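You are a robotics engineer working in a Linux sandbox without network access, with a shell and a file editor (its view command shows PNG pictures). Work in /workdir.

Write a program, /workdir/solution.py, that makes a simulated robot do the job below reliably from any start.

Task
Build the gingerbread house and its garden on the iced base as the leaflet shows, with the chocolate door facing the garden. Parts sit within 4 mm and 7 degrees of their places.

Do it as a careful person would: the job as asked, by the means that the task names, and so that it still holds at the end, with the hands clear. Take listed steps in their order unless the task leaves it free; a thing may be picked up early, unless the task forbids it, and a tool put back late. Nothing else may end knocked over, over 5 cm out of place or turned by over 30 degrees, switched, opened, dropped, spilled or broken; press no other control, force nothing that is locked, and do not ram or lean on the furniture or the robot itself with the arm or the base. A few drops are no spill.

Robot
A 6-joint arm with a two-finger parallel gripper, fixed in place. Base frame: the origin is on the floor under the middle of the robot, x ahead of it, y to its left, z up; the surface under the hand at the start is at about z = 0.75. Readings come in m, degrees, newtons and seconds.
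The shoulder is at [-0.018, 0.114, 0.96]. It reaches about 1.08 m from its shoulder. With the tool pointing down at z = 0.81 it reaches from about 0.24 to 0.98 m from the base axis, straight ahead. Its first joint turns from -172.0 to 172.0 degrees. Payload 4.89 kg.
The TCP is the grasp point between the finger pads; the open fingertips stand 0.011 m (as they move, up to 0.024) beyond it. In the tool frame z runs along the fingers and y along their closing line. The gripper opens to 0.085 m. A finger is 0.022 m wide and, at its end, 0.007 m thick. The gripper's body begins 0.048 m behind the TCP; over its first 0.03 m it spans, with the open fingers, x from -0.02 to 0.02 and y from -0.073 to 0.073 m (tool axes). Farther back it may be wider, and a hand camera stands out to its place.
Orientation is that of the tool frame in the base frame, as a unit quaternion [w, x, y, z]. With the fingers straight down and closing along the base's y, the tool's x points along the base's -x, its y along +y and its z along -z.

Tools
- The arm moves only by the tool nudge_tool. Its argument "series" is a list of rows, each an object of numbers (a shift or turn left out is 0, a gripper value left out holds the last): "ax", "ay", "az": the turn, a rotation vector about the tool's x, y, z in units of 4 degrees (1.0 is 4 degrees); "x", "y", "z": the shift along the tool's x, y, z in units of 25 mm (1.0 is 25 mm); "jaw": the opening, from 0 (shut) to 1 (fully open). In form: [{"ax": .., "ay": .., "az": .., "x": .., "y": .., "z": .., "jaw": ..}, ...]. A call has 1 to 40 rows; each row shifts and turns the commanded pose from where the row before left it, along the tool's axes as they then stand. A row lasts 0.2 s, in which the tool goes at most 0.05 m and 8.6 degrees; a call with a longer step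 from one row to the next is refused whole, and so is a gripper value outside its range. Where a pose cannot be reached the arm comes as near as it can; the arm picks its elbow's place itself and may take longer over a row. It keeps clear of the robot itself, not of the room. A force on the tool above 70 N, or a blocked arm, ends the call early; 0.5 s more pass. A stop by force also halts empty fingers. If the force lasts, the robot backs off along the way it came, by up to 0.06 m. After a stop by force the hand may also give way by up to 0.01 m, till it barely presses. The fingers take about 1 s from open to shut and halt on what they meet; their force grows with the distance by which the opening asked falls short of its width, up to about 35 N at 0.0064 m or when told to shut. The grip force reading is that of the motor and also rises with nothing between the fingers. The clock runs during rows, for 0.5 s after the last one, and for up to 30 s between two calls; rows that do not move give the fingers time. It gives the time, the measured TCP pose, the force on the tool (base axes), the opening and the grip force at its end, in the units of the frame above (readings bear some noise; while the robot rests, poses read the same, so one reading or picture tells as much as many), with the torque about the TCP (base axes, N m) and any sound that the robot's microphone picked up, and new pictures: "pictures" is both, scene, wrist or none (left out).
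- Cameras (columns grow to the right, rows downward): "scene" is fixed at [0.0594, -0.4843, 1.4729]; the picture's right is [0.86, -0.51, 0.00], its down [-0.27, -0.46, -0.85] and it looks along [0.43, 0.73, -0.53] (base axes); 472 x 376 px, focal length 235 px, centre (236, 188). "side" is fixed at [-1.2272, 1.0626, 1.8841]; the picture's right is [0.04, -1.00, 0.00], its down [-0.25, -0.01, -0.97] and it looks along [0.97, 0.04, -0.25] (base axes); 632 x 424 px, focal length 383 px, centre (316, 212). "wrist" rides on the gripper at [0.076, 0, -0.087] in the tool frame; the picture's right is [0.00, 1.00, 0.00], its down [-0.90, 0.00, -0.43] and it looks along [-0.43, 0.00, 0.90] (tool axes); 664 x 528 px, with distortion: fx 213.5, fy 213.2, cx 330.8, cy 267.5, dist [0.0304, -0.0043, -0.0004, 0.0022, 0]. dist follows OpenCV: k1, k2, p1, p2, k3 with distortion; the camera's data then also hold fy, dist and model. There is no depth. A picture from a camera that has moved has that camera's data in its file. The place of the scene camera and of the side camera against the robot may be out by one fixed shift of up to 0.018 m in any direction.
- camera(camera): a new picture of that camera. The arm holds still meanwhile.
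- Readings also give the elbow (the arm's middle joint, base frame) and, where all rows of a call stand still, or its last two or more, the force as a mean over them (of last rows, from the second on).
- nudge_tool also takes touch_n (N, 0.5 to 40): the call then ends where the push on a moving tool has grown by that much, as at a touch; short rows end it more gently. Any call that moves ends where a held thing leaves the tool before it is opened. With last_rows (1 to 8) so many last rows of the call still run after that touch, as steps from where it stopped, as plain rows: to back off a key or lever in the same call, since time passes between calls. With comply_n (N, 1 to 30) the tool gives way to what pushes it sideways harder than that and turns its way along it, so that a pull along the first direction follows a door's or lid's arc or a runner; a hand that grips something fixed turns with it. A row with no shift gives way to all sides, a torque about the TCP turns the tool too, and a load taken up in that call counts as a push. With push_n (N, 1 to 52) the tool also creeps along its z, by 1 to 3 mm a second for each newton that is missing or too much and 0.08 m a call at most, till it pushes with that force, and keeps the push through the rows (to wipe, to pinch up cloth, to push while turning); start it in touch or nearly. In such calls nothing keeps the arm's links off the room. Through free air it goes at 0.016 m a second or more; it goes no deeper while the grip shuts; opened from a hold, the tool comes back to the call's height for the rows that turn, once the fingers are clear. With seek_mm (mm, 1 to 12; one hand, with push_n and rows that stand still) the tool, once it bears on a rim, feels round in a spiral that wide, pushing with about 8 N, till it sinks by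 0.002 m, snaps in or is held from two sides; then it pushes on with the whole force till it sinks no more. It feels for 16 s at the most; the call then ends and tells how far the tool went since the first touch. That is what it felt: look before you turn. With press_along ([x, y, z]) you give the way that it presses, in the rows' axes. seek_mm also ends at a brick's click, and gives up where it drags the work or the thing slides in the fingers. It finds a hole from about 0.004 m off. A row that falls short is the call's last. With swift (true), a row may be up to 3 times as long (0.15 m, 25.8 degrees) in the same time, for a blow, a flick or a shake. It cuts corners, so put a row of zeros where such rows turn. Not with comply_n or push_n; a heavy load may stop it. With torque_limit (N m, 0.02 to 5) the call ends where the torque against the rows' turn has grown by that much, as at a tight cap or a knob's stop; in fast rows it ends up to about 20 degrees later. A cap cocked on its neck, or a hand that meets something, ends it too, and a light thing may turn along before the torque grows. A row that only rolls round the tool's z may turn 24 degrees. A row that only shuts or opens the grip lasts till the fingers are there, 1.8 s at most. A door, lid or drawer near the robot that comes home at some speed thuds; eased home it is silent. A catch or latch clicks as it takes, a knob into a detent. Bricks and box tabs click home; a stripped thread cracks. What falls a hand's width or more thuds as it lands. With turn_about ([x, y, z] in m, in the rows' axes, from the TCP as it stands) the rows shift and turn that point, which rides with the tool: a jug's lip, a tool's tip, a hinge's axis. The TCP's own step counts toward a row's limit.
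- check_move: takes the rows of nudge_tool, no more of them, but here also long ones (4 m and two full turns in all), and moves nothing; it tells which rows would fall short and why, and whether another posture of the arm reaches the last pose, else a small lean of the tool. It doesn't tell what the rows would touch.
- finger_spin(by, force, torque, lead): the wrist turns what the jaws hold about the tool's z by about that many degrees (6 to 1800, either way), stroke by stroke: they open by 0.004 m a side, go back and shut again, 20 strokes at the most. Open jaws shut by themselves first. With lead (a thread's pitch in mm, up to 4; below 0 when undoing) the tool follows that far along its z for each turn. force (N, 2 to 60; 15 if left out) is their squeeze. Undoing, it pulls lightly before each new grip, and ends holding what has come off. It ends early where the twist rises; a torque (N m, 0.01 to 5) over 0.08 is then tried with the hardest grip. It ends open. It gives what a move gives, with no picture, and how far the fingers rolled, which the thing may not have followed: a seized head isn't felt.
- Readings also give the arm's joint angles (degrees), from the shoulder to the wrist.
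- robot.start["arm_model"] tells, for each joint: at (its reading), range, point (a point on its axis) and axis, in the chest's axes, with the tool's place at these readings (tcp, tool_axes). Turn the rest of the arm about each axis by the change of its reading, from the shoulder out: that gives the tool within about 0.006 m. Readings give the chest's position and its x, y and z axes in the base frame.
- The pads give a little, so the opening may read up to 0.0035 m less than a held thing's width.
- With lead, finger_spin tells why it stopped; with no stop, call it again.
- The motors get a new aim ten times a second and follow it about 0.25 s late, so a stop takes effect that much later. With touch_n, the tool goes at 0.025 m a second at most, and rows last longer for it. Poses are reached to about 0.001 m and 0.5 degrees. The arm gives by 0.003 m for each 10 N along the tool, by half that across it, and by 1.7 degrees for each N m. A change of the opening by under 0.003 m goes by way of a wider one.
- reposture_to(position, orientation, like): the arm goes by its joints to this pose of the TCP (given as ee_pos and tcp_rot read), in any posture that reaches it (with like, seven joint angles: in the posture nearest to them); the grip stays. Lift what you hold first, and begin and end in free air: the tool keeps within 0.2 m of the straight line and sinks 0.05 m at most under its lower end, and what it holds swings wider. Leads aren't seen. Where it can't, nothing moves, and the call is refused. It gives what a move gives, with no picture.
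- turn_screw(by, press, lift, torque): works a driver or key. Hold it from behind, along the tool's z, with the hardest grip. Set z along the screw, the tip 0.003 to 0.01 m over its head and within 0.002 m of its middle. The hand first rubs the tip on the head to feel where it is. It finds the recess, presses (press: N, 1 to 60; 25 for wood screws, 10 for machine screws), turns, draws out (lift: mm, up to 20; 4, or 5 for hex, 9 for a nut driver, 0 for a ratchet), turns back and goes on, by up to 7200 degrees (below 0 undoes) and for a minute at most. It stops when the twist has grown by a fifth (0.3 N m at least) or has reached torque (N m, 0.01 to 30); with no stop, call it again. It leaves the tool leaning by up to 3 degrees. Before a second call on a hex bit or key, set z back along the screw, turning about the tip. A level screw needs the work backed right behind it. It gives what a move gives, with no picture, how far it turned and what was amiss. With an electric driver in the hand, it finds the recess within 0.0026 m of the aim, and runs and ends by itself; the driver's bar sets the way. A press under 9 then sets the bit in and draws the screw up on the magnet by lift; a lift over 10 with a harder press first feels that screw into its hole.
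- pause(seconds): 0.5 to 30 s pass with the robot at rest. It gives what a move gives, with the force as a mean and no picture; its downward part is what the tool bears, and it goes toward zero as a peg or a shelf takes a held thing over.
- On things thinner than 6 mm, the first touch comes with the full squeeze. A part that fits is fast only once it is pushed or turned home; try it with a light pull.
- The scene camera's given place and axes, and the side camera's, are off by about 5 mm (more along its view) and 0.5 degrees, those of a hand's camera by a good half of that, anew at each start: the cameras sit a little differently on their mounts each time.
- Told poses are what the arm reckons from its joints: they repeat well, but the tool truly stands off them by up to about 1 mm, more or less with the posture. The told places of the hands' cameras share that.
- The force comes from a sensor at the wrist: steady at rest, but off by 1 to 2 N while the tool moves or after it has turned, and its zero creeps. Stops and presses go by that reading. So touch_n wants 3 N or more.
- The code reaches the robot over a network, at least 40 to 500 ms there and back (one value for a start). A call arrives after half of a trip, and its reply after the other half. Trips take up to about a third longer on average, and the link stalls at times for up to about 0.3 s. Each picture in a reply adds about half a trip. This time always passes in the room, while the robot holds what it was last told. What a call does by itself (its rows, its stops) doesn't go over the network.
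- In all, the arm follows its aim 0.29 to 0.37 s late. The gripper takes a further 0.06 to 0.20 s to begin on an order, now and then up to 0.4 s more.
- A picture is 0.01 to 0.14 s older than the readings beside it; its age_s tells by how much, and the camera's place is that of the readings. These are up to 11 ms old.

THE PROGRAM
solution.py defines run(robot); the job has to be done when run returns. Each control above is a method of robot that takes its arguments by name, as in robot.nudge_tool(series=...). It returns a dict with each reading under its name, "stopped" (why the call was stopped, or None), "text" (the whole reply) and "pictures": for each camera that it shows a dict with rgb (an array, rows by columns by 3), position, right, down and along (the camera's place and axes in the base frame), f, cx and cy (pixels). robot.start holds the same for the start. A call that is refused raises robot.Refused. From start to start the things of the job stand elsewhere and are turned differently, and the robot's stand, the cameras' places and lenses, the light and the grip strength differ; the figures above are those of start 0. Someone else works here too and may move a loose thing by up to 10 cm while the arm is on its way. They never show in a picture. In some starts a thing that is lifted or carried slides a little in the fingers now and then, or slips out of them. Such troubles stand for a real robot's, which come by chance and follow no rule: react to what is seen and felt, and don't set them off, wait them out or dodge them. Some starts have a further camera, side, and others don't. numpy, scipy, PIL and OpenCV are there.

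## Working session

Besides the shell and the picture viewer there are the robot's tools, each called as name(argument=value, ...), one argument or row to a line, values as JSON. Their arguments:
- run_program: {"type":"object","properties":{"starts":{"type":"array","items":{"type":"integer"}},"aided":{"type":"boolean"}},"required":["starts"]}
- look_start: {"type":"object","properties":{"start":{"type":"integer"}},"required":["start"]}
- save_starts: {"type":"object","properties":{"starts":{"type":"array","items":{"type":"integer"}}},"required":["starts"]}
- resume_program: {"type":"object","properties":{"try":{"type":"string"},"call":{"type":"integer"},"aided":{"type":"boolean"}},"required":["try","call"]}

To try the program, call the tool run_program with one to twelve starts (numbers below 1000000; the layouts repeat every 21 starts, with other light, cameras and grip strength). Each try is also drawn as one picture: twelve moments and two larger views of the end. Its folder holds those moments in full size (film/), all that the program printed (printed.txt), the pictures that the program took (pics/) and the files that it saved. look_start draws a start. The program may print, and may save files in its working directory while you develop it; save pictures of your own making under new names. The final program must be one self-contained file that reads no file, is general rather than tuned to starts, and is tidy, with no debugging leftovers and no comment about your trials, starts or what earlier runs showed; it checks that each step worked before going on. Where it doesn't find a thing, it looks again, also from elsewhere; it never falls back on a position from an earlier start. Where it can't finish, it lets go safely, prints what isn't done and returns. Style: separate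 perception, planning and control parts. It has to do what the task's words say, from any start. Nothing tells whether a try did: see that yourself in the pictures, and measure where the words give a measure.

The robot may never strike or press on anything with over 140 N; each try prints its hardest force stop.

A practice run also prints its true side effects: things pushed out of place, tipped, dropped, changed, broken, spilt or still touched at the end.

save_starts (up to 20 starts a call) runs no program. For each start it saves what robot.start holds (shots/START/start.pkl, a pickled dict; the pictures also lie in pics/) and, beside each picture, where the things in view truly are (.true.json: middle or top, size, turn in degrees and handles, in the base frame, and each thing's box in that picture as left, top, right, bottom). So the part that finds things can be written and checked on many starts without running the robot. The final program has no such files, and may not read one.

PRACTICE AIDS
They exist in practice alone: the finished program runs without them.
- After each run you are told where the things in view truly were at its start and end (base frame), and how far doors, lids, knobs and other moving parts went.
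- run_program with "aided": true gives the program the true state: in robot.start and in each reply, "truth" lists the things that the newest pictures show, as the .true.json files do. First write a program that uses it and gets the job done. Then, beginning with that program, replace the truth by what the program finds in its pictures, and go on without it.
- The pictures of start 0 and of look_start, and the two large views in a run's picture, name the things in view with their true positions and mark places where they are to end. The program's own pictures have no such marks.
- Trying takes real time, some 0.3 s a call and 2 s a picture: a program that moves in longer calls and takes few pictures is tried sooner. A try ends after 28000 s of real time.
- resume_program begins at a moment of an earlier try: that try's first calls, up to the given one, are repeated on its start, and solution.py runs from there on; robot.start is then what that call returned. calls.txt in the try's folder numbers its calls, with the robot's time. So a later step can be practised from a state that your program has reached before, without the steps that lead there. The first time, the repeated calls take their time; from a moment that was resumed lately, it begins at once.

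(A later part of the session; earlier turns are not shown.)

```bash
cd /workdir; cat src/10_geometry.py src/20_kit.py src/50_control.py
```

```text
"""Builds the gingerbread house and its garden on the iced base.

Parts: geometry, kit model, perception, planning, control, job.
Poses are 4x4 matrices, lengths are metres and angles degrees.  The kit frame has its origin in the
middle of the iced top, z up, and the garden on its -y side.
"""
from collections.abc import Callable
from contextlib import suppress
from copy import copy
from dataclasses import dataclass, field, replace
from functools import cached_property, lru_cache, partial
from itertools import islice, pairwise, product

import cv2
import numpy as np
from scipy.ndimage import binary_fill_holes, gaussian_filter1d, maximum_filter1d
from scipy.optimize import least_squares
from scipy.spatial.transform import Rotation

MM = 0.001


# ======================================================================================== geometry

def shift(x=0.0, y=0.0, z=0.0):
    T = np.eye(4)
    T[:3, 3] = x, y, z
    return T


def turn(x=0.0, y=0.0, z=0.0):
    """The pose that turns by this rotation vector."""
    T = np.eye(4)
    T[:3, :3] = cv2.Rodrigues(np.radians([x, y, z]))[0]
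    return T


def step(v):
    """The pose for six numbers: a shift in millimetres and a rotation vector."""
    return shift(*np.multiply(v[:3], MM)) @ turn(*v[3:6])


def steps(rows):
    """The poses for many such rows at once."""
    poses = np.tile(np.eye(4), (len(rows), 1, 1))
    poses[:, :3, :3] = Rotation.from_rotvec(rows[:, 3:], degrees=True).as_matrix()
    poses[:, :3, 3] = rows[:, :3] * MM
    return poses


def rotvec(T):
    return Rotation.from_matrix(T[:3, :3]).as_rotvec(degrees=True)


def inv(T):
    return np.linalg.inv(T)


def apply(T, points):
    """The points as one pose, or each of a stack of poses, places them."""
    return np.asarray(points) @ T[..., :3, :3].swapaxes(-1, -2) + (T[:3, 3] if T.ndim == 2 else T[:, None, :3, 3])


def unit(v):
    return v / (np.linalg.norm(v, axis=-1, keepdims=True) + 1e-12)


def wrap(angle, around=0.0):
    return (angle - around + 180.0) % 360.0 - 180.0 + around


def bearing(v):
    return float(np.degrees(np.arctan2(v[1], v[0])))


def swing(a, b):
    """The shortest turn that takes direction a to direction b."""
    axis = np.cross(a, b) + [1e-9, 0, 0]
    return turn(*axis / np.linalg.norm(axis) * angle_between(a, b))


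def angle_between(a, b):
    return float(np.degrees(np.arctan2(np.linalg.norm(np.cross(a, b)), np.dot(a, b))))


def apart(a, b):
    """How far two poses are from each other: distance and angle."""
    return np.linalg.norm(a[:3, 3] - b[:3, 3]), np.linalg.norm(rotvec(inv(a) @ b))


def cross2(a, b):
    return a[..., 0] * b[..., 1] - a[..., 1] * b[..., 0]


def grid(*axes):
    """Every combination of the values, one to a row."""
    return np.stack(np.meshgrid(*axes, indexing="ij"), -1).reshape(-1, len(axes))


def between(a, b, count):
    return a + (b - a) * np.arange(1, count + 1)[:, None] / (count + 1)


class Prism:
    """An outline (x, z) drawn out from y = near to y = far, all in millimetres, set at `frame`."""

    def __init__(self, outline, near, far, frame=np.eye(4)):
        corners = np.array(outline, float) * MM
        if cross2(corners, np.roll(corners, -1, 0)).sum() < 0:
            corners = corners[::-1]
        self.corners, self.sides = corners, np.roll(corners, -1, 0) - corners
        self.near, self.far = near * MM, far * MM
        self.frame, self.into = frame, inv(frame)
        self.vertices = self.lift(corners, [self.near, self.far])

    def lift(self, flat, depths):
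        return apply(self.frame, np.vstack([np.insert(flat, 1, y, axis=1) for y in depths]))

    def covers(self, q):
        """Whether the points (x, z) lie within the outline."""
        a, d = self.corners - q[:, None], self.sides
        straddles = (a[..., 1] > 0) != (a[..., 1] + d[:, 1] > 0)
        return (straddles & (cross2(a, d) * d[:, 1] > 0)).sum(1) % 2 == 1

    def blocks(self, points, eye):
        """Whether the prism lies between each point and the eye."""
        p = apply(self.into, points)
        d = apply(self.into, eye) - p
        t = (np.array([self.near, self.far]) - p[:, 1:2]) / (d[:, 1:2] + 1e-12)
        t0, t1 = np.maximum(t.min(1), 0), np.minimum(t.max(1), 1)
        start, way = (p + t0[:, None] * d)[:, ::2], ((t1 - t0)[:, None] * d)[:, None, ::2]
        a = self.corners - start[:, None]
        det = cross2(way, self.sides) + 1e-18
        s, u = cross2(a, self.sides) / det, cross2(a, way) / det
        return (t1 > t0) & (((s > 0) & (s < 1) & (u >= 0) & (u < 1)).any(1) | self.covers(start))

    def skin(self, spacing=3 * MM):
        """Points all over the surface."""
        cover = lambda a, b: np.linspace(a, b, int(np.linalg.norm(b - a) / spacing) + 2)
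        rim = np.vstack([cover(a, a + side) for a, side in zip(self.corners, self.sides)])
        face = grid(*map(cover, self.corners.min(0), self.corners.max(0)))
        return np.vstack([self.lift(rim, cover(self.near, self.far)),
                          self.lift(face[self.covers(face)], [self.near, self.far])])

    def patches(self, spacing):
        """Patches that cover the surface: their middles, and their normals times their areas."""
        spread = lambda a, b: np.linspace(a, b, 2 * int(np.linalg.norm(b - a) / spacing) + 3)[1::2]
        face = grid(*map(spread, self.corners.min(0), self.corners.max(0)))
        face, area = face[self.covers(face)], cross2(self.corners, self.sides).sum() / 2
        pieces = [(self.lift(face, [y]), [0, side * area, 0]) for y, side in ((self.near, -1), (self.far, 1))]
        depths, thickness = spread(self.near, self.far), self.far - self.near
        pieces += [(self.lift(spread(a, a + (x, z)), depths), np.multiply([z, 0, -x], thickness))
                   for a, (x, z) in zip(self.corners, self.sides)]
        return np.array([(point, self.frame[:3, :3] @ normal / len(points))
                         for points, normal in pieces for point in points])

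    @cached_property
    def edges(self):
        """Samples on the edges: points, directions, and the normals of the two faces that meet there."""
        n = len(self.corners)
        normals = np.insert(unit(self.sides[:, ::-1] * [1, -1]), 1, 0, axis=1) @ self.frame[:3, :3].T
        near, far, axis = self.vertices[:n], self.vertices[n:], self.frame[:3, 1]
        rows = []
        for i in range(n):
            for a, b, other, least in ((near[i], near[(i + 1) % n], -axis, 1), (far[i], far[(i + 1) % n], axis, 1),
                                       (near[i], far[i], normals[i - 1], 4)):
                count = max(least, int(np.linalg.norm(b - a) / (3 * MM)))
                rows += [(point, unit(b - a), normals[i], other) for point in between(a, b, count)]
        return np.array(rows).transpose(1, 0, 2)

    def contours(self, eye, grazing):
        """The edge samples that face the eye: points, directions, outward normals, and which are on the rim."""
        points, along, first, second = self.edges
        a, b = ((unit(eye - points) * normal).sum(1) for normal in (first, second))
        rim = (a > 0) != (b > 0)
        keep = rim | ((np.minimum(a, b) > grazing) & ((first * second).sum(1) < 0.85))
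        return points[keep], along[keep], unit(first + second)[keep], rim[keep]


class Capsule:
    """A ball around the origin, drawn out by `length` along -z; it has the methods of a prism."""

    def __init__(self, diameter, length=0):
        self.radius, self.reach = diameter / 2 * MM, np.array([0, 0, -length * MM])
        self.vertices = self.skin(self.radius / 2)

    def blocks(self, points, eye):
        way = unit(eye - points)
        across = lambda v: v - (v * way).sum(1, keepdims=True) * way
        reach = across(self.reach)
        share = np.clip((points * reach).sum(1) / ((reach ** 2).sum(1) + 1e-12), 0, 1)
        offset = points - share[:, None] * self.reach
        behind = (offset * way).sum(1, keepdims=True) < 0
        return np.linalg.norm(np.where(behind, across(offset), offset), axis=1) < self.radius

    def skin(self, spacing=3 * MM):
        count = int(4 * np.pi * (self.radius / spacing) ** 2)
        z, angle = np.linspace(-1, 1, count), np.arange(count) * np.pi * (3 - np.sqrt(5))
        ball = self.radius * np.c_[np.sqrt(1 - z * z) * np.cos(angle), np.sqrt(1 - z * z) * np.sin(angle), z]
        return np.vstack([ball + self.reach * share for share in np.linspace(1, 0, int(-self.reach[2] / spacing) + 1)])

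    def contours(self, eye, grazing):
        sight = eye - self.reach
        sine = self.radius / np.linalg.norm(sight)
        circle = np.array(ring(0, 0, 2, int(2 * np.pi * self.radius / (1.5 * MM)))) * np.sqrt(1 - sine ** 2)
        out = apply(swing([0, 0, 1], unit(sight)), np.insert(circle, 2, sine, axis=1))
        out = out[out @ self.reach >= 0]
        points, along = self.reach + self.radius * out, unit(np.cross(sight, out))
        axis = between(0, self.reach, int(-self.reach[2] / (1.5 * MM)))
        for side in unit(np.cross(eye, self.reach)) * [[1], [-1]]:
            points, along, out = (np.vstack([rows, more + 0 * axis]) for rows, more in
                                  ((points, axis + self.radius * side), (along, unit(self.reach)), (out, side)))
        return points, along, out, np.ones(len(out), bool)


class Shape:
    """A rigid thing made of prisms and capsules; the `rough` ones are too inexact to give contours."""

    def __init__(self, *exact, rough=()):
        self.exact, self.solids = exact, [*exact, *rough]

    @cached_property
    def skin(self):
        return np.vstack([solid.skin() for solid in self.solids])

    @cached_property
    def middle(self):
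        return shift(*(self.skin.min(0) + self.skin.max(0)) / 2)

    @cached_property
    def size(self):
        return np.ptp(self.skin, axis=0).max()

    def contours(self, eye, grazing=0.2):
        return [np.concatenate(column) for column in zip(*(solid.contours(eye, grazing) for solid in self.exact))]


LYING = np.eye(4)[[0, 2, 1, 3]]      # frame of a prism with outline (x, y), drawn along z
SIDEWAYS = np.eye(4)[[1, 0, 2, 3]]   # frame of a prism with outline (y, z), drawn along x


def mirrored(half):
    return list(half) + [(-x, z) for x, z in reversed(half) if x]


def oblong(x, y, width, length):
    return [(x + i * width / 2, y + j * length / 2) for i, j in ((-1, -1), (1, -1), (1, 1), (-1, 1))]


def ring(x, y, diameter, count=24):
    angles = np.arange(count) * 2 * np.pi / count
    return [(x + diameter / 2 * np.cos(a), y + diameter / 2 * np.sin(a)) for a in angles]


def block(x, y, width, length, bottom, top):
    return Prism(oblong(x, y, width, length), bottom, top, LYING)


# ======================================================================================== the hand

FULL_OPENING, SHOVING = 0.085, 0.006     # openings
CAMERA_BODY = Shape(Prism([(37, -145), (37, -120), (62, -92), (91, -78), (106, -112)], -18, 18))
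WRIST_JOINT, WRIST_LENGTH = Capsule(130).skin(8 * MM), 0.242
DOWN = turn(y=180)


def hand(x, y, z, heading, lean=0.0):
    """A tool pose.  The camera looks toward `heading`; `lean` swings the fingers that way."""
    return shift(x, y, z) @ turn(z=heading) @ turn(y=-lean) @ DOWN


def heading_of(tool):
    return bearing(-(inv(swing([0, 0, -1], tool[:3, 2])) @ tool)[:3, 0])


def withdrawn(tool, distance):
    """The tool pose from which the fingers come to a grip, and to which they leave it."""
    return shift(z=distance) @ tool if abs(tool[2, 1]) < 0.1 else tool @ shift(z=-distance)


def fingertip(opening):
    """How far the fingertips stand beyond the TCP."""
    return np.sqrt(0.0575 ** 2 - (opening / 2 - 0.0057) ** 2) - 0.033


@lru_cache(None)
def gripper(opening):
    """The gripper's shape in the tool frame."""
    h, t = opening / 2 / MM, fingertip(opening) / MM
    knuckle = np.interp(opening, [0, 0.04, 0.085], [55, 61, 62]), np.interp(opening, [0, 0.085], [-63, -87])
    finger = [(h, t), (h + 8, t), (h + 14, t - 22), (h + 15, t - 37), (h, t - 37)]
    joint = [(h, t - 37), (h + 20, t - 37), (h + 32, t - 47), (knuckle[0] + 7, knuckle[1] + 3),
             (knuckle[0] + 5, knuckle[1] - 7), (20, -90), (7, -78), (h, t - 50)]
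    link = [(h + 1, t - 40), (h + 14, t - 40), (20, -78), (7, -78)]
    prisms = [Prism(ring(0, 0, 78, 12), -190, -66, LYING), block(0, 0, 38, 36, -66, -50),
              block(-48, 0, 21, 44, -135, -85)]
    for side in (-1, 1):
        for outline, half in ((finger, 11), (joint, 14), (link, 19.5)):
            prisms.append(Prism([(side * y, z) for y, z in outline], -half, half, SIDEWAYS))
    return Shape(*prisms)


@dataclass(frozen=True)
class Pinch:
    """How the fingers close on a part.  Lengths are in millimetres."""
    width: float         # of the part there
    asked: float         # the opening to ask for; less could crush the part
    snug: float          # the widest opening at which it is held well
    firm: float = 0.0    # the least grip force, in newtons, with which it is
    run_up: tuple = (4, 7)       # the least and the most play from which to close on it anew

    def opening(self, play):
        return round(min((self.width + play) * MM, FULL_OPENING), 4)


@dataclass(eq=False)
class Grip:
    """A way to hold a part."""
    tool: np.ndarray     # in the part's frame
    pinch: Pinch
    cost: float
    final: bool          # whether the part can be set into its place with it


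def grip_at(frame, pinch, heading, lean=0, aside=0, depth=0, cost=0.0, final=False):
    """The grip from the frame's +z side whose fingertips end `depth` millimetres past its origin."""
    reach = shift(aside * MM, 0, depth * MM - fingertip(pinch.width * MM))
    return Grip(frame @ hand(0, 0, 0, heading, lean) @ reach, pinch, cost, final)


# ======================================================================================= kit model

BASE_HEIGHT = 0.776                      # of the iced top over the floor, roughly
BOARD, TABLE = -18 * MM, -26 * MM        # in the kit frame
SLOT = -11.4 * MM                        # the floor of the base's slots and holes
ROOM_WALL = 0.44                         # its x in the kit frame
PITCH = 38.0                             # of the roof
BALL_RADIUS, STICK = 12 * MM, 50 * MM    # of a cake pop; the stick is counted from the ball's middle
POP_AXIS = np.linspace(0, [0, 0, -STICK], 27)

BASE = Shape(block(0, 0, 240, 250, -18, 0))
BASE_SLOTS = [oblong(side * x, y, width, length) for side in (-1, 1)
              for x, y, width, length in ((43, 40, 9.1, 126.6), (86, -50, 21.6, 9.1), (62, -103, 61.6, 9.1))]
BASE_HOLES = [ring(side * 36, -58, 6.8, 8) for side in (-1, 1)]
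BASE_PATH = [ring(0, -28 - 24 * k, 15.9, 16) for k in range(4)]
RACKS = -180, -225, -275, -325, 180, 225, 275, 320
POP_STAND = [(x * MM, -50 * MM, -16 * MM) for x in (220, 280)]
POP_HOLES = [(x * MM, -58 * MM, SLOT) for x in (-36, 36)]
FIXTURES = Shape(block(250, -50, 100, 28, -18, -4),
                 *[block(x, y, 8, 6, -18, -4) for x in (205, 295) for y in (-139, -121)],
< truncated lines 351-377 >
...up):
    """The point of a gable that is `down` its slope from the apex and `up` off that slope."""
    c, s = np.cos(np.radians(PITCH)), np.sin(np.radians(PITCH))
    return down * c + up * s, 101 - down * s + up * c


def clear_of(shape, grip):
    """Whether the open fingers come to a grip on a plate without landing on it."""
    points = apply(grip.tool, gripper(grip.pinch.opening(5)).skin)
    return not shape.solids[0].covers(points[np.abs(points[:, 1]) < 4 * MM, ::2]).any()


def plate(name, half_outline, tint, faces, tips, edges, stances=(), **more):
    """A flat biscuit.  It is set into its place by its faces, with the fingertips at one of the heights `tips`, the
    lower the better.  Fallen over, it is taken by its `edges`, each given as a point (x, z), the closing line's angle
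    to z there, and the pinch."""
    shape = Shape(Prism(mirrored(half_outline), -4, 4))
    grips = [grip_at(shift(z=tip * MM), faces, heading, cost=(tip - tips[0]) / 2.5, final=True)
             for tip, heading in grid(tips, (0, 180))]
    for way, depth, heading in grid(np.arange(0, 360, 22.5), (30, 20), (0, 180)):
        frame = shape.middle @ turn(y=way)
        points = apply(inv(frame), shape.skin)
        rim = points[np.abs(points[:, 0]) < 11 * MM, 2].max() / MM
        grips.append(grip_at(frame, faces, heading, depth=depth - rim, cost=7 - depth / 5))
    bites = [(lean, bite) for lean, bite in grid((-48, -38, 0, 38, 48), (6.3, 4.8, 3.3)) if bite > 4 or not lean]
    for rank, ((x, z), way, pinch) in enumerate(edges):
        for face, side, (lean, bite), heading in product((0, 180), (1, -1)[:1 + bool(x)], bites, (0, 180)):
            frame = turn(z=face) @ shift(side * x * MM, (bite - 4) * MM, z * MM) @ turn(y=side * way) @ turn(x=90)
            tries = (grip_at(frame, pinch, heading, lean, aside - 11 * np.sign(lean), cost=1 + rank + 4 * (6.3 - bite))
                     for aside in (0, 2, -2, 5, -5))
            grips += islice((grip for grip in tries if clear_of(shape, grip)), 1)
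    return Kind(name, shape, tint, grips, [UPRIGHT, *stances, *FLAT], **more)


def pop_grips(pinch):
    """Grips on the ball.  They are all a little askew to the stick, because a square one holds poorly.

    A lying pop can only be stood up if it is taken aslant from behind, with its stick on the camera's side.  A
    standing one is taken in the same way from any side, which keeps the hand off the house and the trees."""
    bites = [(0, aside, 9, 0.5 + abs(aside) / 4) for aside in (-6, 0, 6)]
    bites += [(side * lean, -side * aside, depth, cost) for side in (-1, 1) for lean, aside, depth, cost in
              ((22, 4, 7.5, 0.8), (36, 4, 7.5, 0.6), (44, 4, 7.5, 0), (52, 4, 7.5, 1), (44, 0, 4, 9))]
    grips = []
    for heading, side, (skew, price), (lean, aside, depth, cost) in product(
            (0, 180), (-1, 1), ((12, 0.4), (22, 0), (34, 0.8), (46, 2)), bites):
        grip = grip_at(inv(POP_LYING), pinch, heading + side * skew, lean, aside, depth, cost + price)
        x, y, z = apply(inv(grip.tool), POP_AXIS).T / MM
        if not ((np.abs(x) < 13) & (np.abs(y) > 7.5) & (z < fingertip(pinch.width * MM) / MM + 2)).any():
            grips.append(replace(grip, final=heading == 180 and grip.tool[2, 2] < -0.64 and depth > 5))
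    return grips + [replace(grip, tool=turn(z=spin) @ grip.tool, cost=grip.cost + 1)
                    for grip in grips if grip.final and grip.cost in (0, 1) for spin in range(15, 360, 15)]


GINGER = 0.51, 0.305
HEAVY, LIGHT, LUG = Pinch(8, 7.6, 8.3, 2.6, (2, 3)), Pinch(8, 7.6, 8.3, 1.6, (2, 3)), Pinch(13.3, 9.5, 13.6, 5)
WALL = plate("wall", [(61, 0), (62.5, 1.5), (62.5, 73), (49.8, 73), (47.7, 70.5), (47.7, 38), (38.3, 38), (38.3, 70.5),
                      (36.6, 73)],
             GINGER, HEAVY, (33, 40, 46, 50, 55), [((x, 36.5), 0, Pinch(73, 66.5, 73, 2.5)) for x in (24, 0, 56)],
             ON_END, lead_in=12, foot=(61, 0, 0))
GABLE = plate("gable", [(36, 0), (38.3, 3), (38.3, 28), (47.7, 28), (47.7, 3), (50, 0), (62.5, 0), (62.5, 52.2),
                        on_slope(53.6, 0), on_slope(53.6, 8), on_slope(52.3, 11.7), on_slope(42.5, 11.7),
                        on_slope(40.4, 8), on_slope(40.4, 0), (0, 101)],
              GINGER, HEAVY, (59, 67, 75), [(on_slope(47, 7.5), 90 + PITCH, LUG)], lead_in=62, foot=(43, 0, 0))
TREE = plate("tree", [(10, 0), (10, 19), (26, 19), (12.3, 41), (19.5, 41), (6.3, 61), (12.7, 61), (0, 82)],
             (0.25, 0.475), LIGHT, (55,),
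             [((0, z), 90, Pinch(width, width - 3, width, 1.6)) for z, width in ((41, 39), (61, 25.4), (19, 52))],
             lead_in=12, foot=(10, 0, 0))
FENCE = plate("fence", [(28.5, 0), (30, 1.5), (30, 38.5), (24, 45), (18, 38.5), (18, 28), (14, 28), (14, 38.5), (8, 45),
                        (2, 38.5), (2, 28)],
              (0.445, 0.355), LIGHT, (17, 25),
              [((0, 27), 90, Pinch(60, 56.5, 60, 1.6)), ((0, 14), 90, Pinch(60, 56.5, 60, 1.6)),
               *[((x, 22.5), 0, Pinch(45, 42, 45, 1.6)) for x in (0, 16)]], lead_in=12, foot=(29, 0, 0))
PLATES = WALL, GABLE, TREE, FENCE
KNOB = Shape(Prism(ring(0, 0, 22, 12), 8, 28, LYING))
ROOF = Kind("roof panel", Shape(block(0, 0, 92, 136, 0, 8), rough=KNOB.solids), GINGER,
            [grip_at(shift(z=11 * MM), Pinch(22, 19, 22.6, 3), heading, final=heading % 180 == 90)
             for heading in range(0, 360, 45)],
            [UPRIGHT], lead_in=11, foot=(0, 43, 0), stray=(4, 4, 0.7, 0.3, 0.3, 3), slide=(3, 0.5, 3, 2, 5, 5))
CANDY = Kind("candy stick", Shape(Prism(ring(0, 0, 12), -65, 65)), (0.6, 0.19),
             [grip_at(shift(y=along * MM), Pinch(12, 10.1, 12.3, 1.5), heading, depth=2.5, cost=abs(along) / 8,
                      final=abs(along) <= 35) for along, heading in grid(np.arange(-56, 57, 7), (90, 270))],
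             [UPRIGHT], lead_in=4, foot=(0, 20, -6), stray=(4, 4, 0.7, 0.3, 0.01, 3), slide=(6, 0.2, 3, 0.01, 5, 0.5))
POP = Kind("cake pop", Shape(Capsule(24), Capsule(6, 47)), (0.42, 0.26),
           pop_grips(Pinch(23.2, 21.8, 22.5, 0.35)), [POP_LYING], lead_in=12, foot=(0, 0, -50),
           stray=(1.5, 1.5, 0.6, 2, 2, 0.01), leeway=2.5)
BALL = replace(POP, shape=Shape(Capsule(24)))
HELD_POP = replace(POP, shape=Shape(Capsule(23.2), Capsule(5.8, 47)))      # off the board it looks a little smaller
SET_BALL = replace(POP, shape=Shape(Capsule(23.5)))


def stands(pose):
    return angle_between(pose[:3, 2], [0, 0, 1]) < 3


def in_socket(middle, base):
    """The pose of a pop with its ball at `middle` if it stands in its stand or in a hole of the base, else None."""
    for socket in [*POP_STAND, *apply(base, POP_HOLES)]:
        if np.linalg.norm(middle - socket - [0, 0, STICK]) < 10 * MM:
            return shift(*socket) @ swing([0, 0, 1], middle - socket) @ shift(z=STICK)
    return None


def settled(kind, pose):
    """A pose as seen, evened out by what is known of how such a part rests."""
    if kind is POP and pose[2, 2] < 0.97:
        pose = pose @ turn(z=bearing(pose[2]))
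    if kind is CANDY:        # it is round, so its z is free to point away from what it lies on
        on_roof = 0.05 < pose[2, 3] < 0.104 and abs(pose[2, 1]) < 0.4
        away = turn(y=np.sign(pose[0, 3]) * PITCH * on_roof)[:3, 2] @ pose[:3, :3]
        pose = pose @ turn(y=bearing(away[[2, 0]]))
    if kind is ROOF and pose[2, 2] < 0:      # its outline does not tell which side the knob is on
        pose = pose @ shift(z=8 * MM) @ turn(x=180)
    middle = shift(*(pose @ kind.shape.middle)[:3, 3])
    for stance in kind.stances:
        up = pose[:3, :3] @ stance[2, :3]
        even = middle @ swing(up, [0, 0, 1]) @ inv(middle) @ pose
        gap = min(apply(even, kind.shape.skin)[:, 2].min() - np.array([TABLE, BOARD, 0]), key=abs)
        if angle_between(up, [0, 0, 1]) < 4 and abs(gap) < 1.5 * MM:
            return shift(z=-gap) @ even
    return pose


@dataclass(eq=False)
class Part:
    """A part, where it is thought to be, and the poses on the base in which it would sit right."""
    kind: Kind
    pose: np.ndarray
    seats: list
    missing: bool = False        # then its pose only tells where to look first
    seated: bool = False
    misses: int = 0              # of its place
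    bias: np.ndarray = field(default_factory=lambda: np.zeros(3))    # what they have taught about where to aim
    settings: int = 0            # how often it was let go there
    failed: list = field(default_factory=list)   # the grips that did not hold it


def leaflet():
    """The parts in the order of building.  Their first poses only tell where to look for them."""
    def at(x, y, z, yaw=0):
        return shift(x * MM, y * MM, z * MM) @ turn(z=yaw)

    def spun(seat, count=2):
        return [seat @ turn(z=360 * k / count) for k in range(count)]

    racks, sides = iter(at(x, 55, -18, 90) for x in RACKS), (1, -1)
    (eave, height), floor = on_slope(47, 0), SLOT / MM
    return [*[Part(WALL, next(racks), spun(at(43 * side, 40, floor, 90))) for side in sides],
            Part(GABLE, next(racks), [at(0, -3, 0)]), Part(GABLE, next(racks), spun(at(0, 83, 0))),
            *[Part(ROOF, at(x, -110, -18), spun(at(eave * side, 40, height) @ turn(y=PITCH * side)))
              for x, side in zip((-195, -320), sides)],
            Part(CANDY, at(250, -130, -6, 90), spun(at(0, 40, 108.8))),
            *[Part(TREE, next(racks), spun(at(-86 * side, -50, floor))) for side in sides],
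            *[Part(POP, at(200, -100, 0), spun(shift(*hole) @ shift(z=STICK), 24), missing=True) for hole in POP_HOLES],
            *[Part(FENCE, next(racks), spun(at(-62 * side, -103, floor))) for side in sides]]


# ========================================================================================= control

class Arm:
    """Moves the tool through poses in the kit frame and keeps the newest readings."""

    def __init__(self, robot):
        self.robot, self.reply, self.rig = robot, robot.start, Rig()
        self.kinematics = Kinematics(robot.start)
        self.commanded = reading_pose(robot.start)
        self.lost = False                # whether a held thing was reported to have left the fingers

    @property
    def pose(self):
        return inv(self.rig.kit) @ reading_pose(self.reply)

    @property
    def opening(self):
        return self.reply["width"]

    def shot(self):
        if "wrist" not in (self.reply.get("pictures") or {}):
            self.reply = {**self.reply, **self.robot.camera(camera="wrist")}
        return Shot(self.reply, self.rig)

    def nudge(self, rows, **options):
        try:
            self.reply = self.robot.nudge_tool(series=rows, **options)
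        except self.robot.Refused as refusal:
            raise Trouble(f"a move was refused ({refusal})") from refusal
        self.lost |= "left the tool" in (self.reply["stopped"] or "")
        if self.reply["stopped"] or "out of reach" in self.reply["text"]:
            self.commanded = reading_pose(self.reply)
            return False
        return True

    def move(self, *poses, stride=0.04, swivel=7.0, opening=None, look=False, **options):
        """Goes through the poses, at most `stride` and `swivel` to a row; tells whether nothing stopped it."""
        path = [self.commanded]
        for pose in poses:
            path += self.kinematics.glide(path[-1], self.rig.kit @ pose, stride, swivel)
        steps = [inv(a) @ b for a, b in pairwise(path + path[-1:] * 2)]
        rows = [dict(zip(("x", "y", "z", "ax", "ay", "az"), map(float, np.r_[d[:3, 3] / 0.025, rotvec(d) / 4])))
                for d in steps]
        if opening is not None:
            rows[0]["jaw"] = float(opening / FULL_OPENING)
        for first in range(0, len(rows), 40):
            if look and first + 40 >= len(rows):
                options["pictures"] = "wrist"
            if not self.nudge(rows[first:first + 40], **options):
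                return False
        reached = reading_pose(self.reply)
        if apart(path[0], path[-1])[0] > 10 * MM:
            path[-1] = path[-1] @ turn(*rotvec(inv(path[-1]) @ reached) / 3)
        distance, angle = apart(path[-1], reached)
        self.commanded = reached if angle > 2 else shift(*reached[:3, 3] - path[-1][:3, 3]) @ path[-1]
        return distance < 6 * MM

    def align(self, pose, points, way):
        """Comes to the pose along `way` again and again, till the points (tool frame) stand a hair from their aims.

        The arm moves in steps of about a millimetre, so each coming ends a little differently."""
        aim, free = pose, np.array(self.reply["wrist_force"])
        for count in range(14):
            self.move(shift(*-2 * MM * way) @ aim, aim)
            if np.linalg.norm(self.reply["wrist_force"] - free) > 4:
                self.advance(-10 * MM * way)
                raise Trouble("the hand has met something")
            errors = apply(self.pose, points) - apply(pose, points)
            if np.linalg.norm(np.cross(errors, way), axis=1).max() < (0.33 + 0.025 * count) * MM:
                break
            aim = shift(*self.pose[:3, 3] - pose[:3, 3] - errors.mean(0)) @ pose
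        note("   align", count, errors.mean(0) * 1000, np.linalg.norm(np.cross(errors, way), axis=1).max() * 1000)

    def advance(self, offset, **options):
        """Shifts the tool from where it is."""
        return self.move(shift(*offset) @ inv(self.rig.kit) @ self.commanded, **options)

    def grip(self, *openings):
        self.nudge([{"jaw": float(opening / FULL_OPENING)} for opening in openings])

    def holds(self, pinch, force):
        """Whether the fingers are on the part with this force.  A close call is settled by more readings."""
        readings = [self.reply["gripper_force"]]
        while force and abs(np.mean(readings) - force) < 0.5 and len(readings) < 4:
            readings.append(self.robot.pause(seconds=0.5)["gripper_force"])
        return self.opening <= pinch.snug * MM and np.mean(readings) >= force

    def squeeze(self, pinch):
        """Closes on a part till it is held well; tells whether it is.

        The fingers end up to a millimetre off what is asked.  Asking for less could crush the part, so they open
        a little and close again instead; less is only asked where they have met nothing."""
        asked = pinch.asked
        for count in range(18):
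            self.lost = False
            play = np.interp(count * 0.77 % 1, [0, 1], pinch.run_up)
            self.grip(*[pinch.opening(play)] * (count > 0), asked * MM)
            if "crash" in self.reply["text"]:
                raise Hopeless("it broke")
            if not self.lost and self.holds(pinch, pinch.firm * np.clip(1.4 - count / 15, 0.6, 1)):
                return True
            slack = self.reply["gripper_force"] < pinch.firm / 2
            if slack and self.opening < min(asked + 0.25, pinch.width - 0.6) * MM:
                asked -= 0.3
                if self.opening < (pinch.width - 2.5) * MM:
                    break
        return False
```

```bash
cd /workdir; cat src/60_job.py
```

```text
# ============================================================================================= job

SWEEP = [(0.2, -0.11), (0.17, 0.08), (0.02, -0.15), (-0.22, -0.11), (-0.22, 0.08), (0.32, -0.13), (0, 0.1),
         (-0.36, -0.05)]         # the places over the board from which to look for a part
OVERVIEW = hand(0, 0.02, 0.18, 90, -10), hand(-0.05, -0.09, 0.12, 90, 10), hand(0.05, -0.09, 0.12, 90, 10)


@dataclass
class Hold:
    """The part in the hand.  Its `pose` stays the one that it was taken from."""
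    part: Part
    plan: Plan
    held: np.ndarray     # its pose in the tool frame
    follow: Callable     # gives that pose anew from a shot, and how well the shot bears it out

    @property
    def square(self):
        """Whether it is a plate that is held by its faces."""
        return self.part.kind in PLATES and abs(self.plan.grip.tool[1, 1]) > 0.9

    @property
    def loose(self):
        """Whether it has moved too far in the fingers to be set into its place."""
        slide = shift(z=-12 * MM) @ self.held @ self.plan.grip.tool @ shift(z=12 * MM)
        distance, angle = apart(slide, np.eye(4))
        if self.part.kind is POP:
            (x, _, z), taken = self.held[:3, 3] / MM, inv(self.plan.grip.tool)[2, 3] / MM
            return abs(x) > 8 or z > max(fingertip(0.023) / MM - 4.5, taken + 1.5) or angle > 12
        return distance > 8.5 * MM or angle > 8 or self.square and (abs(slide[0, 3]) > 3 * MM or angle > 1.5)


class Job:
    def __init__(self, robot):
        self.arm, self.parts = Arm(robot), leaflet()
        self.base, self.hold, self.door_found = np.eye(4), None, False

    def things(self, *but):
        but = [*but, self.hold and self.hold.part]
        return [(BASE, self.base), (FIXTURES, np.eye(4)),
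                *[(part.kind.shape, part.pose) for part in self.parts if not part.missing and part not in but]]

    def planner(self, *but):
        return Planner(self.arm.kinematics, self.arm.rig.kit, self.things(*but))

    def travel(self, goal, opening):
        """Takes the empty hand past everything to the goal, and a picture there."""
        arm = self.arm
        route = self.planner().route(arm.pose, goal, round(max(arm.opening, opening), 3))
        if not arm.move(*route, stride=0.045, opening=opening, look=True):
            raise Trouble("the arm was stopped on its way")
        return arm.shot()

    def route_for(self, pose, clearance):
        arm, hold = self.arm, self.hold
        load = apply(hold.held, hold.part.kind.shape.skin)
        return self.planner().route(arm.pose, pose @ inv(hold.held), round(arm.opening, 3), load, clearance)

    def carry(self, pose):
        """Takes the held part to this pose: low, slowly, and with a look at it every few centimetres."""
        hold, clearance = self.hold, 4.5 * MM
        for _ in range(6):
            held = hold.held
            for leg in legs(self.route_for(pose, clearance), 0.04 if hold.square else 0.1):
                arrived = self.arm.move(*leg, stride=0.012, touch_n=5, look=True)
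                self.feel()
                if not arrived or hold.held is not held:
                    break
            else:
                return
            clearance += 3 * MM * (hold.held is held)
        raise Trouble("it could not be carried there")

    def look(self, view):
        return self.travel(self.planner().viewpoint(view), 0.04)

    # ------------------------------------------------------------------------------------- finding

    def find_base(self):
        """Finds the iced base and calibrates the camera on it."""
        arm = self.arm
        sweep = [hand(*apply(turn(z=way), [reach, 0, BASE_HEIGHT + 0.3]), way, 15)
                 for reach in (0.48, 0.38) for way in (25, -15, 60)]
        for view in [None, *sweep]:
            if view is not None:
                arm.move(inv(arm.rig.kit) @ view, look=True)
            base, score = spot_base(arm.shot())
            note("spot", score)
            if score < 0.65:
                continue
            arm.rig.kit = arm.rig.kit @ base
            arm.move(raised(hand(0, 0.02, 0, 90, -15), arm.pose[2, 3]), hand(0, 0.02, 0.2, 90, -15), look=True)
            base, score = spot_base(arm.shot())
            note("spot", score)
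            if score < 0.75:
                continue
            arm.rig.kit = arm.rig.kit @ base
            shots = []
            for close in (hand(0.05, -0.01, 0.11, 0, -10), hand(0, 0.04, 0.08, 90, -20), hand(0, -0.02, 0.12, 90, 20),
                          hand(-0.05, -0.01, 0.11, 180, -10)):
                arm.move(close, look=True)
                shots.append(arm.shot())
            rig, share = calibrate(shots, arm.rig)
            note("calibrate", six(rig.kit), six(inv(CAMERA_MOUNT) @ rig.mount), rig.gain, share)
            if share > 0.7:
                arm.rig = rig
                return
            arm.move(hand(0, 0, 0.3, 90))
        raise Hopeless("the iced base was not found")

    def follow_base(self, shot):
        """The base's pose in this shot, if it shows.  Where it has been pushed, the parts on it have gone along."""
        load = [(self.hold.part.kind.shape, shot.tool @ self.hold.held)] if self.hold else []
        base, share = follow_base(shot, self.base, self.things()[1:] + load)
        note("   register", six(base), share)
        if share < 0.55:
            return None
        if np.dot(apart(base, self.base), [1, 2 * MM]) > 1.5 * MM:
            level = shift(*base[:2, 3]) @ turn(z=bearing(base[:3, 0]))
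            for part in self.parts:
                if part.seated:
                    part.pose = level @ inv(self.base) @ part.pose
            self.base = level
        return base

    def search(self, part):
        """Looks for a missing part: first where it was last, then all over the board."""
        kind, rejected = part.kind, []
        height = max(0.09, kind.shape.size + 0.01)
        for x, y in [part.pose[:2, 3], *SWEEP] * 2:
            with suppress(Trouble):
                wide = self.look(hand(x, y + 0.02, max(height, 0.14), 90))
                for middle in spot_part(wide, kind, self.things()):
                    if sum(np.linalg.norm(middle - place) < 0.02 for place in rejected) >= 2:
                        continue
                    shots = [self.look(hand(*middle + [dx, dy, height - middle[2] / 2], 90, lean))
                             for dx, dy, lean in ((-0.05, 0.04, -10), (0.05, 0.04, -10), (0, -0.05, 5))]
                    pose, support = locate_part([wide, *shots], kind, middle, self.things())
                    note("search", kind.name, middle * 1000, six(pose), support)
                    if support > 0.6:
                        part.pose, part.missing = pose, False
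                        self.door_found &= kind is not GABLE
                        return
                    rejected.append(middle)
        raise Hopeless(f"a {kind.name} was not found")

    def find_door(self, front):
        """Makes `front`, the gable for the garden's side, the one with the door, and its -y face the door's."""
        gables = [part for part in self.parts if part.kind is GABLE and not part.missing and stands(part.pose)]
        for back in (0.0, 0.03):
            for half, gable in product((180, 0), gables):
                pose = gable.pose @ turn(z=half)
                along = min((0, 180), key=lambda way: abs(wrap(bearing(pose[:3, 0]) + way - 90)))
                view = pose @ shift(y=-0.07) @ turn(z=along) @ hand(-0.035 - back, 0, 0.135, 0, 35)
                strength = door_strength(self.look(view), pose, self.things(gable))
                note("door", strength)
                if strength > 0.5:
                    gable.pose, front.pose = front.pose, pose
                    self.door_found = True
                    return
        front.missing = True
        raise Trouble("its door was not found")

    # ------------------------------------------------------------------------------------ one part

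    def approach(self, part):
        """Hovers over the part till it is seen right under the hand; gives the plan for taking it."""
        kind = part.kind
        for _ in range(4):
            planner = self.planner(part)
            plan = planner.take(part, [self.base @ seat for seat in part.seats])
            stroke = planner.shove(part) if plan is None or plan.cost > planner.SHOVE else None
            if stroke:
                self.shove(*stroke)
                break
            if plan is None:
                raise Hopeless("there is no room to grip it")
            shot = self.travel(withdrawn(part.pose @ plan.grip.tool, 0.055), plan.opening)
            pose, support = confirm(shot, kind, part.pose, self.things(part))
            note("fit", kind.name, six(pose), six(inv(part.pose) @ pose), support, "grip", kind.grips.index(plan.grip), plan.opening, plan.cost, None if plan.rest is None else six(plan.rest))
            if support < 0.55:
                break
            (distance, angle), part.pose = apart(pose, part.pose), pose
            if distance < 4 * MM and angle < 6:
                return plan
        part.missing = True
        raise Trouble("it is not where it was")

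    def shove(self, start, end):
        """Pushes gently with the fingertips from one pose to the other."""
        arm = self.arm
        self.travel(withdrawn(start, 0.055), SHOVING)
        if arm.move(start, stride=0.005, touch_n=4):
            arm.move(end, stride=0.002, touch_n=4)
        arm.move(withdrawn(arm.pose, 0.055), stride=0.012)

    def pick(self, part, plan):
        arm, kind, grasp = self.arm, part.kind, part.pose @ plan.grip.tool
        arm.move(withdrawn(grasp, 48 * MM))
        arrived = arm.move(grasp, stride=0.005, touch_n=4) or apart(arm.pose, grasp)[0] < 3 * MM
        if arrived and plan.grip.pinch in (HEAVY, LIGHT):       # a finger that meets a plate too soon can snap it
            arm.align(grasp, np.zeros((1, 3)), grasp[:3, 2])
        if apart(arm.pose, grasp)[0] > 3 * MM or not arm.squeeze(plan.grip.pinch):
            part.failed.append(plan.grip)
            arm.grip(plan.opening)
            arm.move(withdrawn(grasp, 0.055), stride=0.012)
            raise Trouble("the fingers did not get hold of it")
        shot = arm.shot()
        off = inv(shot.tool) @ grasp
        held = step([off[0, 3] / MM, 0, off[2, 3] / MM, 0, rotvec(off)[1], 0]) @ inv(plan.grip.tool)
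        follow = partial(follow_pop, self.things()[:2]) if kind is POP else Tracing(shot, kind, held).follow
        self.hold = Hold(part, plan, held, follow)
        arm.move(*self.planner().lift(kind, part.pose, plan.grip), stride=0.005, swivel=3, touch_n=10, look=True)
        self.feel()
        if kind is POP and plan.rest is None and part.pose[2, 2] < 0.7:
            self.hold.held = true_up_pop(arm.shot(), self.hold.held)

    def watch(self):
        """Follows the carried part where it has slid in the fingers; tells whether it is seen in them."""
        arm, hold = self.arm, self.hold
        hold.held, support = hold.follow(arm.shot(), hold.held)
        arm.lost &= support < 0.6
        return support > 0.4 and not arm.lost

    def feel(self):
        if not self.watch() or self.hold.loose:
            raise Trouble("it has slipped in the fingers")

    def place(self, part):
        """Sets the carried part into its place, feeling about for it if it does not go in at once."""
        arm, hold, kind, planner = self.arm, self.hold, part.kind, self.planner()
        opening = hold.plan.grip.pinch.opening(7)
        seat = inv(self.base) @ planner.seat([self.base @ seat for seat in part.seats], hold.held, opening)
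        self.carry(self.base @ seat @ shift(z=(kind.lead_in + 5) * MM))
        for count in range(4):
            base = self.follow_base(arm.shot())
            if base is None:
                raise Trouble("the base is not where it was")
            goal = base @ seat
            if planner.room(goal @ inv(hold.held), opening) == 0 < planner.room(goal @ hold.plan.grip.tool, opening):
                raise Trouble("it has moved in the fingers, and the hand would hit something")
            aside = nudge(count and part.misses) * kind.leeway * MM
            above = shift(*part.bias) @ goal @ shift(*aside, (kind.lead_in + 2.5) * MM)
            arm.align(above @ inv(hold.held), apply(hold.held, kind.feet), -above[:3, 2])
            if self.insert(goal):
                return self.let_go(goal)
            part.misses += 1
            low, high = sorted(apply(arm.pose @ hold.held, kind.feet), key=lambda foot: foot[2])
            if kind in (WALL, FENCE) and high[2] - low[2] > 2 * MM:      # one end has caught on the slot's end
                part.bias = np.clip(part.bias + unit((low - high) * [1, 1, 0]) * 0.5 * MM, -MM, MM)
            arm.advance(above[:3, 2] * (4 * MM - (inv(above) @ arm.pose @ hold.held)[2, 3]), stride=0.01, look=True)
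            self.feel()
        raise Trouble("it does not go into its place")

    def insert(self, goal):
        """Lowers the carried part into its place, a short way at first; tells whether it went in or fell there."""
        arm, hold, kind = self.arm, self.hold, self.hold.part.kind
        start = kind.lead_in + 2.5
        for high, low in pairwise([start, start - 7, 0.3] if start > 9 else [start, 0.3]):
            stride = 0.0015 if high - low < 20 else 0.003
            arm.advance(goal[:3, 2] * (low - high) * MM, stride=stride, touch_n=5, look=True)
            seen = self.watch()
            if arm.lost:
                break
            errors = (apply(inv(goal) @ arm.pose @ hold.held, kind.feet) - kind.feet) / MM
            note("   seated", six(inv(goal) @ arm.pose @ hold.held), errors.ravel(), seen)
            if not seen or errors[:, 2].max() > low + 2.2 or np.abs(errors[:, :2]).max() > 2.5 + kind.leeway:
                return False
        return True

    def let_go(self, pose):
        """Opens the fingers on the carried part, which is at this pose, and leaves it.

        They only ease off at first, so that they stop it if it starts to tip."""
        hold, self.hold = self.hold, None
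        hold.part.pose = pose
        for play in (2.5, 7):
            self.arm.grip(hold.plan.grip.pinch.opening(play))
        self.arm.move(withdrawn(self.arm.pose, 0.055), stride=0.012, look=True)

    def set_down(self, pose, beyond=MM):
        """Lowers the carried part gently from a little above this pose till it rests, and lets go."""
        arm, aim = self.arm, pose @ inv(self.hold.held)
        arm.move(raised(aim, arm.pose[2, 3]), stride=0.005, touch_n=5)
        for touch in (3, 5):
            if arm.pose[2, 3] > aim[2, 3] + 2 * MM:
                arm.move(shift(z=-beyond) @ aim, stride=0.002, touch_n=touch)
        self.let_go(pose)

    def free_hand(self):
        """Sets the carried part down safely, however it hangs in the fingers.  If it has gone, it counts as missing."""
        arm, hold, part, plan = self.arm, self.hold, self.hold.part, self.hold.plan
        hold.held = inv(plan.grip.tool)
        here = arm.pose @ hold.held
        try:
            if arm.lost:
                raise Trouble("it is gone")
            if np.dot(apart(raised(part.pose, here[2, 3]), here), [1, MM]) < 4 * MM:
                return self.set_down(part.pose)
            pose, beyond = (part.pose if plan.rest is None else plan.rest), MM
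            if hold.square and plan.rest is None:
                pose, beyond = self.planner().landing(part.kind, here, plan.grip), 6 * MM
            elif part.kind is POP and plan.rest is None:
                pose = self.planner().bed(here, plan.grip)
            note("   landing", six(pose))
            over = shift(z=0.025) @ pose
            if not any(arm.move(*self.route_for(over, 0.025), stride=0.012, touch_n=8) for _ in range(2)):
                raise Trouble("it could not be carried there")
            self.set_down(pose, beyond)
        except Trouble:
            note("trouble again:", _sys.exc_info()[1])
            if not arm.lost:
                lowest = apply(arm.pose @ hold.held, part.kind.shape.skin)[:, 2].min()
                arm.advance([0, 0, BOARD - lowest], stride=0.003, touch_n=3)
            part.missing = True
            self.let_go(arm.pose @ hold.held)

    def sits(self, part):
        """Whether the part is thought to be in its place.  A pop has to stand upright, or it sags further."""
        seats = [self.base @ seat for seat in part.seats]
        if part.kind is POP:
            off = (part.pose - seats[0])[:3, 3] / MM
            return np.linalg.norm(off[:2]) < 1.8 + 0.5 * part.settings and abs(off[2]) < 2.5
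        gaps = [apart(seat @ part.kind.shape.middle, part.pose @ part.kind.shape.middle) for seat in seats]
        return any(distance < 3 * MM and angle < 5 for distance, angle in gaps)

    def inspect(self, part, shots):
        """Looks at a part that has been let go in its place; it counts as missing if the shots do not show it there."""
        kind = part.kind
        for scale in (1, 3):
            slack = scale * np.array([1.5, 1.5, 0.3, 0.01, 0.01, 0.01] if kind is POP else [0.7] * 6)
            pose, support = fit(shots, SET_BALL if kind is POP else kind, part.pose, slack, self.things(part))
            note("   inspect", kind.name, six(inv(part.pose) @ pose), support)
            if support > 0.6:
                part.pose = pose
                break
        part.seated = support > 0.6 and self.sits(part)
        part.missing = not part.seated

    def install(self, part):
        """Gets one part into its place, from wherever it is or comes to be."""
        for count in range(20):
            try:
                if count:
                    self.follow_base(self.look(hand(*self.base[:2, 3] + [0, -0.02], 0.19, 90, -10)))
                if part.missing:
                    self.search(part)
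                if len(part.seats) == 1 and not self.door_found and stands(part.pose):
                    self.find_door(part)
                if self.sits(part):
                    part.seated = True
                    return
                plan = self.approach(part)
                self.pick(part, plan)
                if plan.rest is not None:
                    self.carry(shift(z=0.008) @ plan.rest)
                    self.set_down(plan.rest)
                    continue
                self.place(part)
                part.settings += 1
                self.inspect(part, [self.arm.shot()])
                if part.seated:
                    return
            except Trouble:
                note("trouble:", _sys.exc_info()[1])
                if self.hold:
                    self.free_hand()
        raise Hopeless("it would not go into its place")

    def review(self):
        """Looks over the finished work.  The walls and gables are right if the roof on them is."""
        shots = [self.look(self.base @ view) for view in OVERVIEW]
        self.follow_base(shots[0])
        for part in self.parts:
            if part.kind not in (WALL, GABLE):
                self.inspect(part, shots)

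    def build(self):
        self.find_base()
        for part in self.parts:
            if part.missing:
                self.search(part)
        for _ in range(3):
            for part in self.parts:
                if not part.seated:
                    note("=====", part.kind.name)
                    self.install(part)
            note("===== review")
            self.review()
            if all(part.seated for part in self.parts):
                return
        raise Hopeless("the last look did not show every part in its place")

    def stand_clear(self):
        if self.hold:
            self.free_hand()
        self.arm.move(raised(self.arm.pose, 0.2), touch_n=8)


def run(robot):
    job = Job(robot)
    try:
        job.build()
    except (Trouble, Hopeless) as trouble:
        note("TROUBLE", trouble)
        left = [part.kind.name for part in job.parts if not part.seated]
        print(f"Stopped because {trouble}.  Not in place: {', '.join(left)}.")
    else:
        print("The house and its garden are built.")
    with suppress(Trouble):
        job.stand_clear()
```

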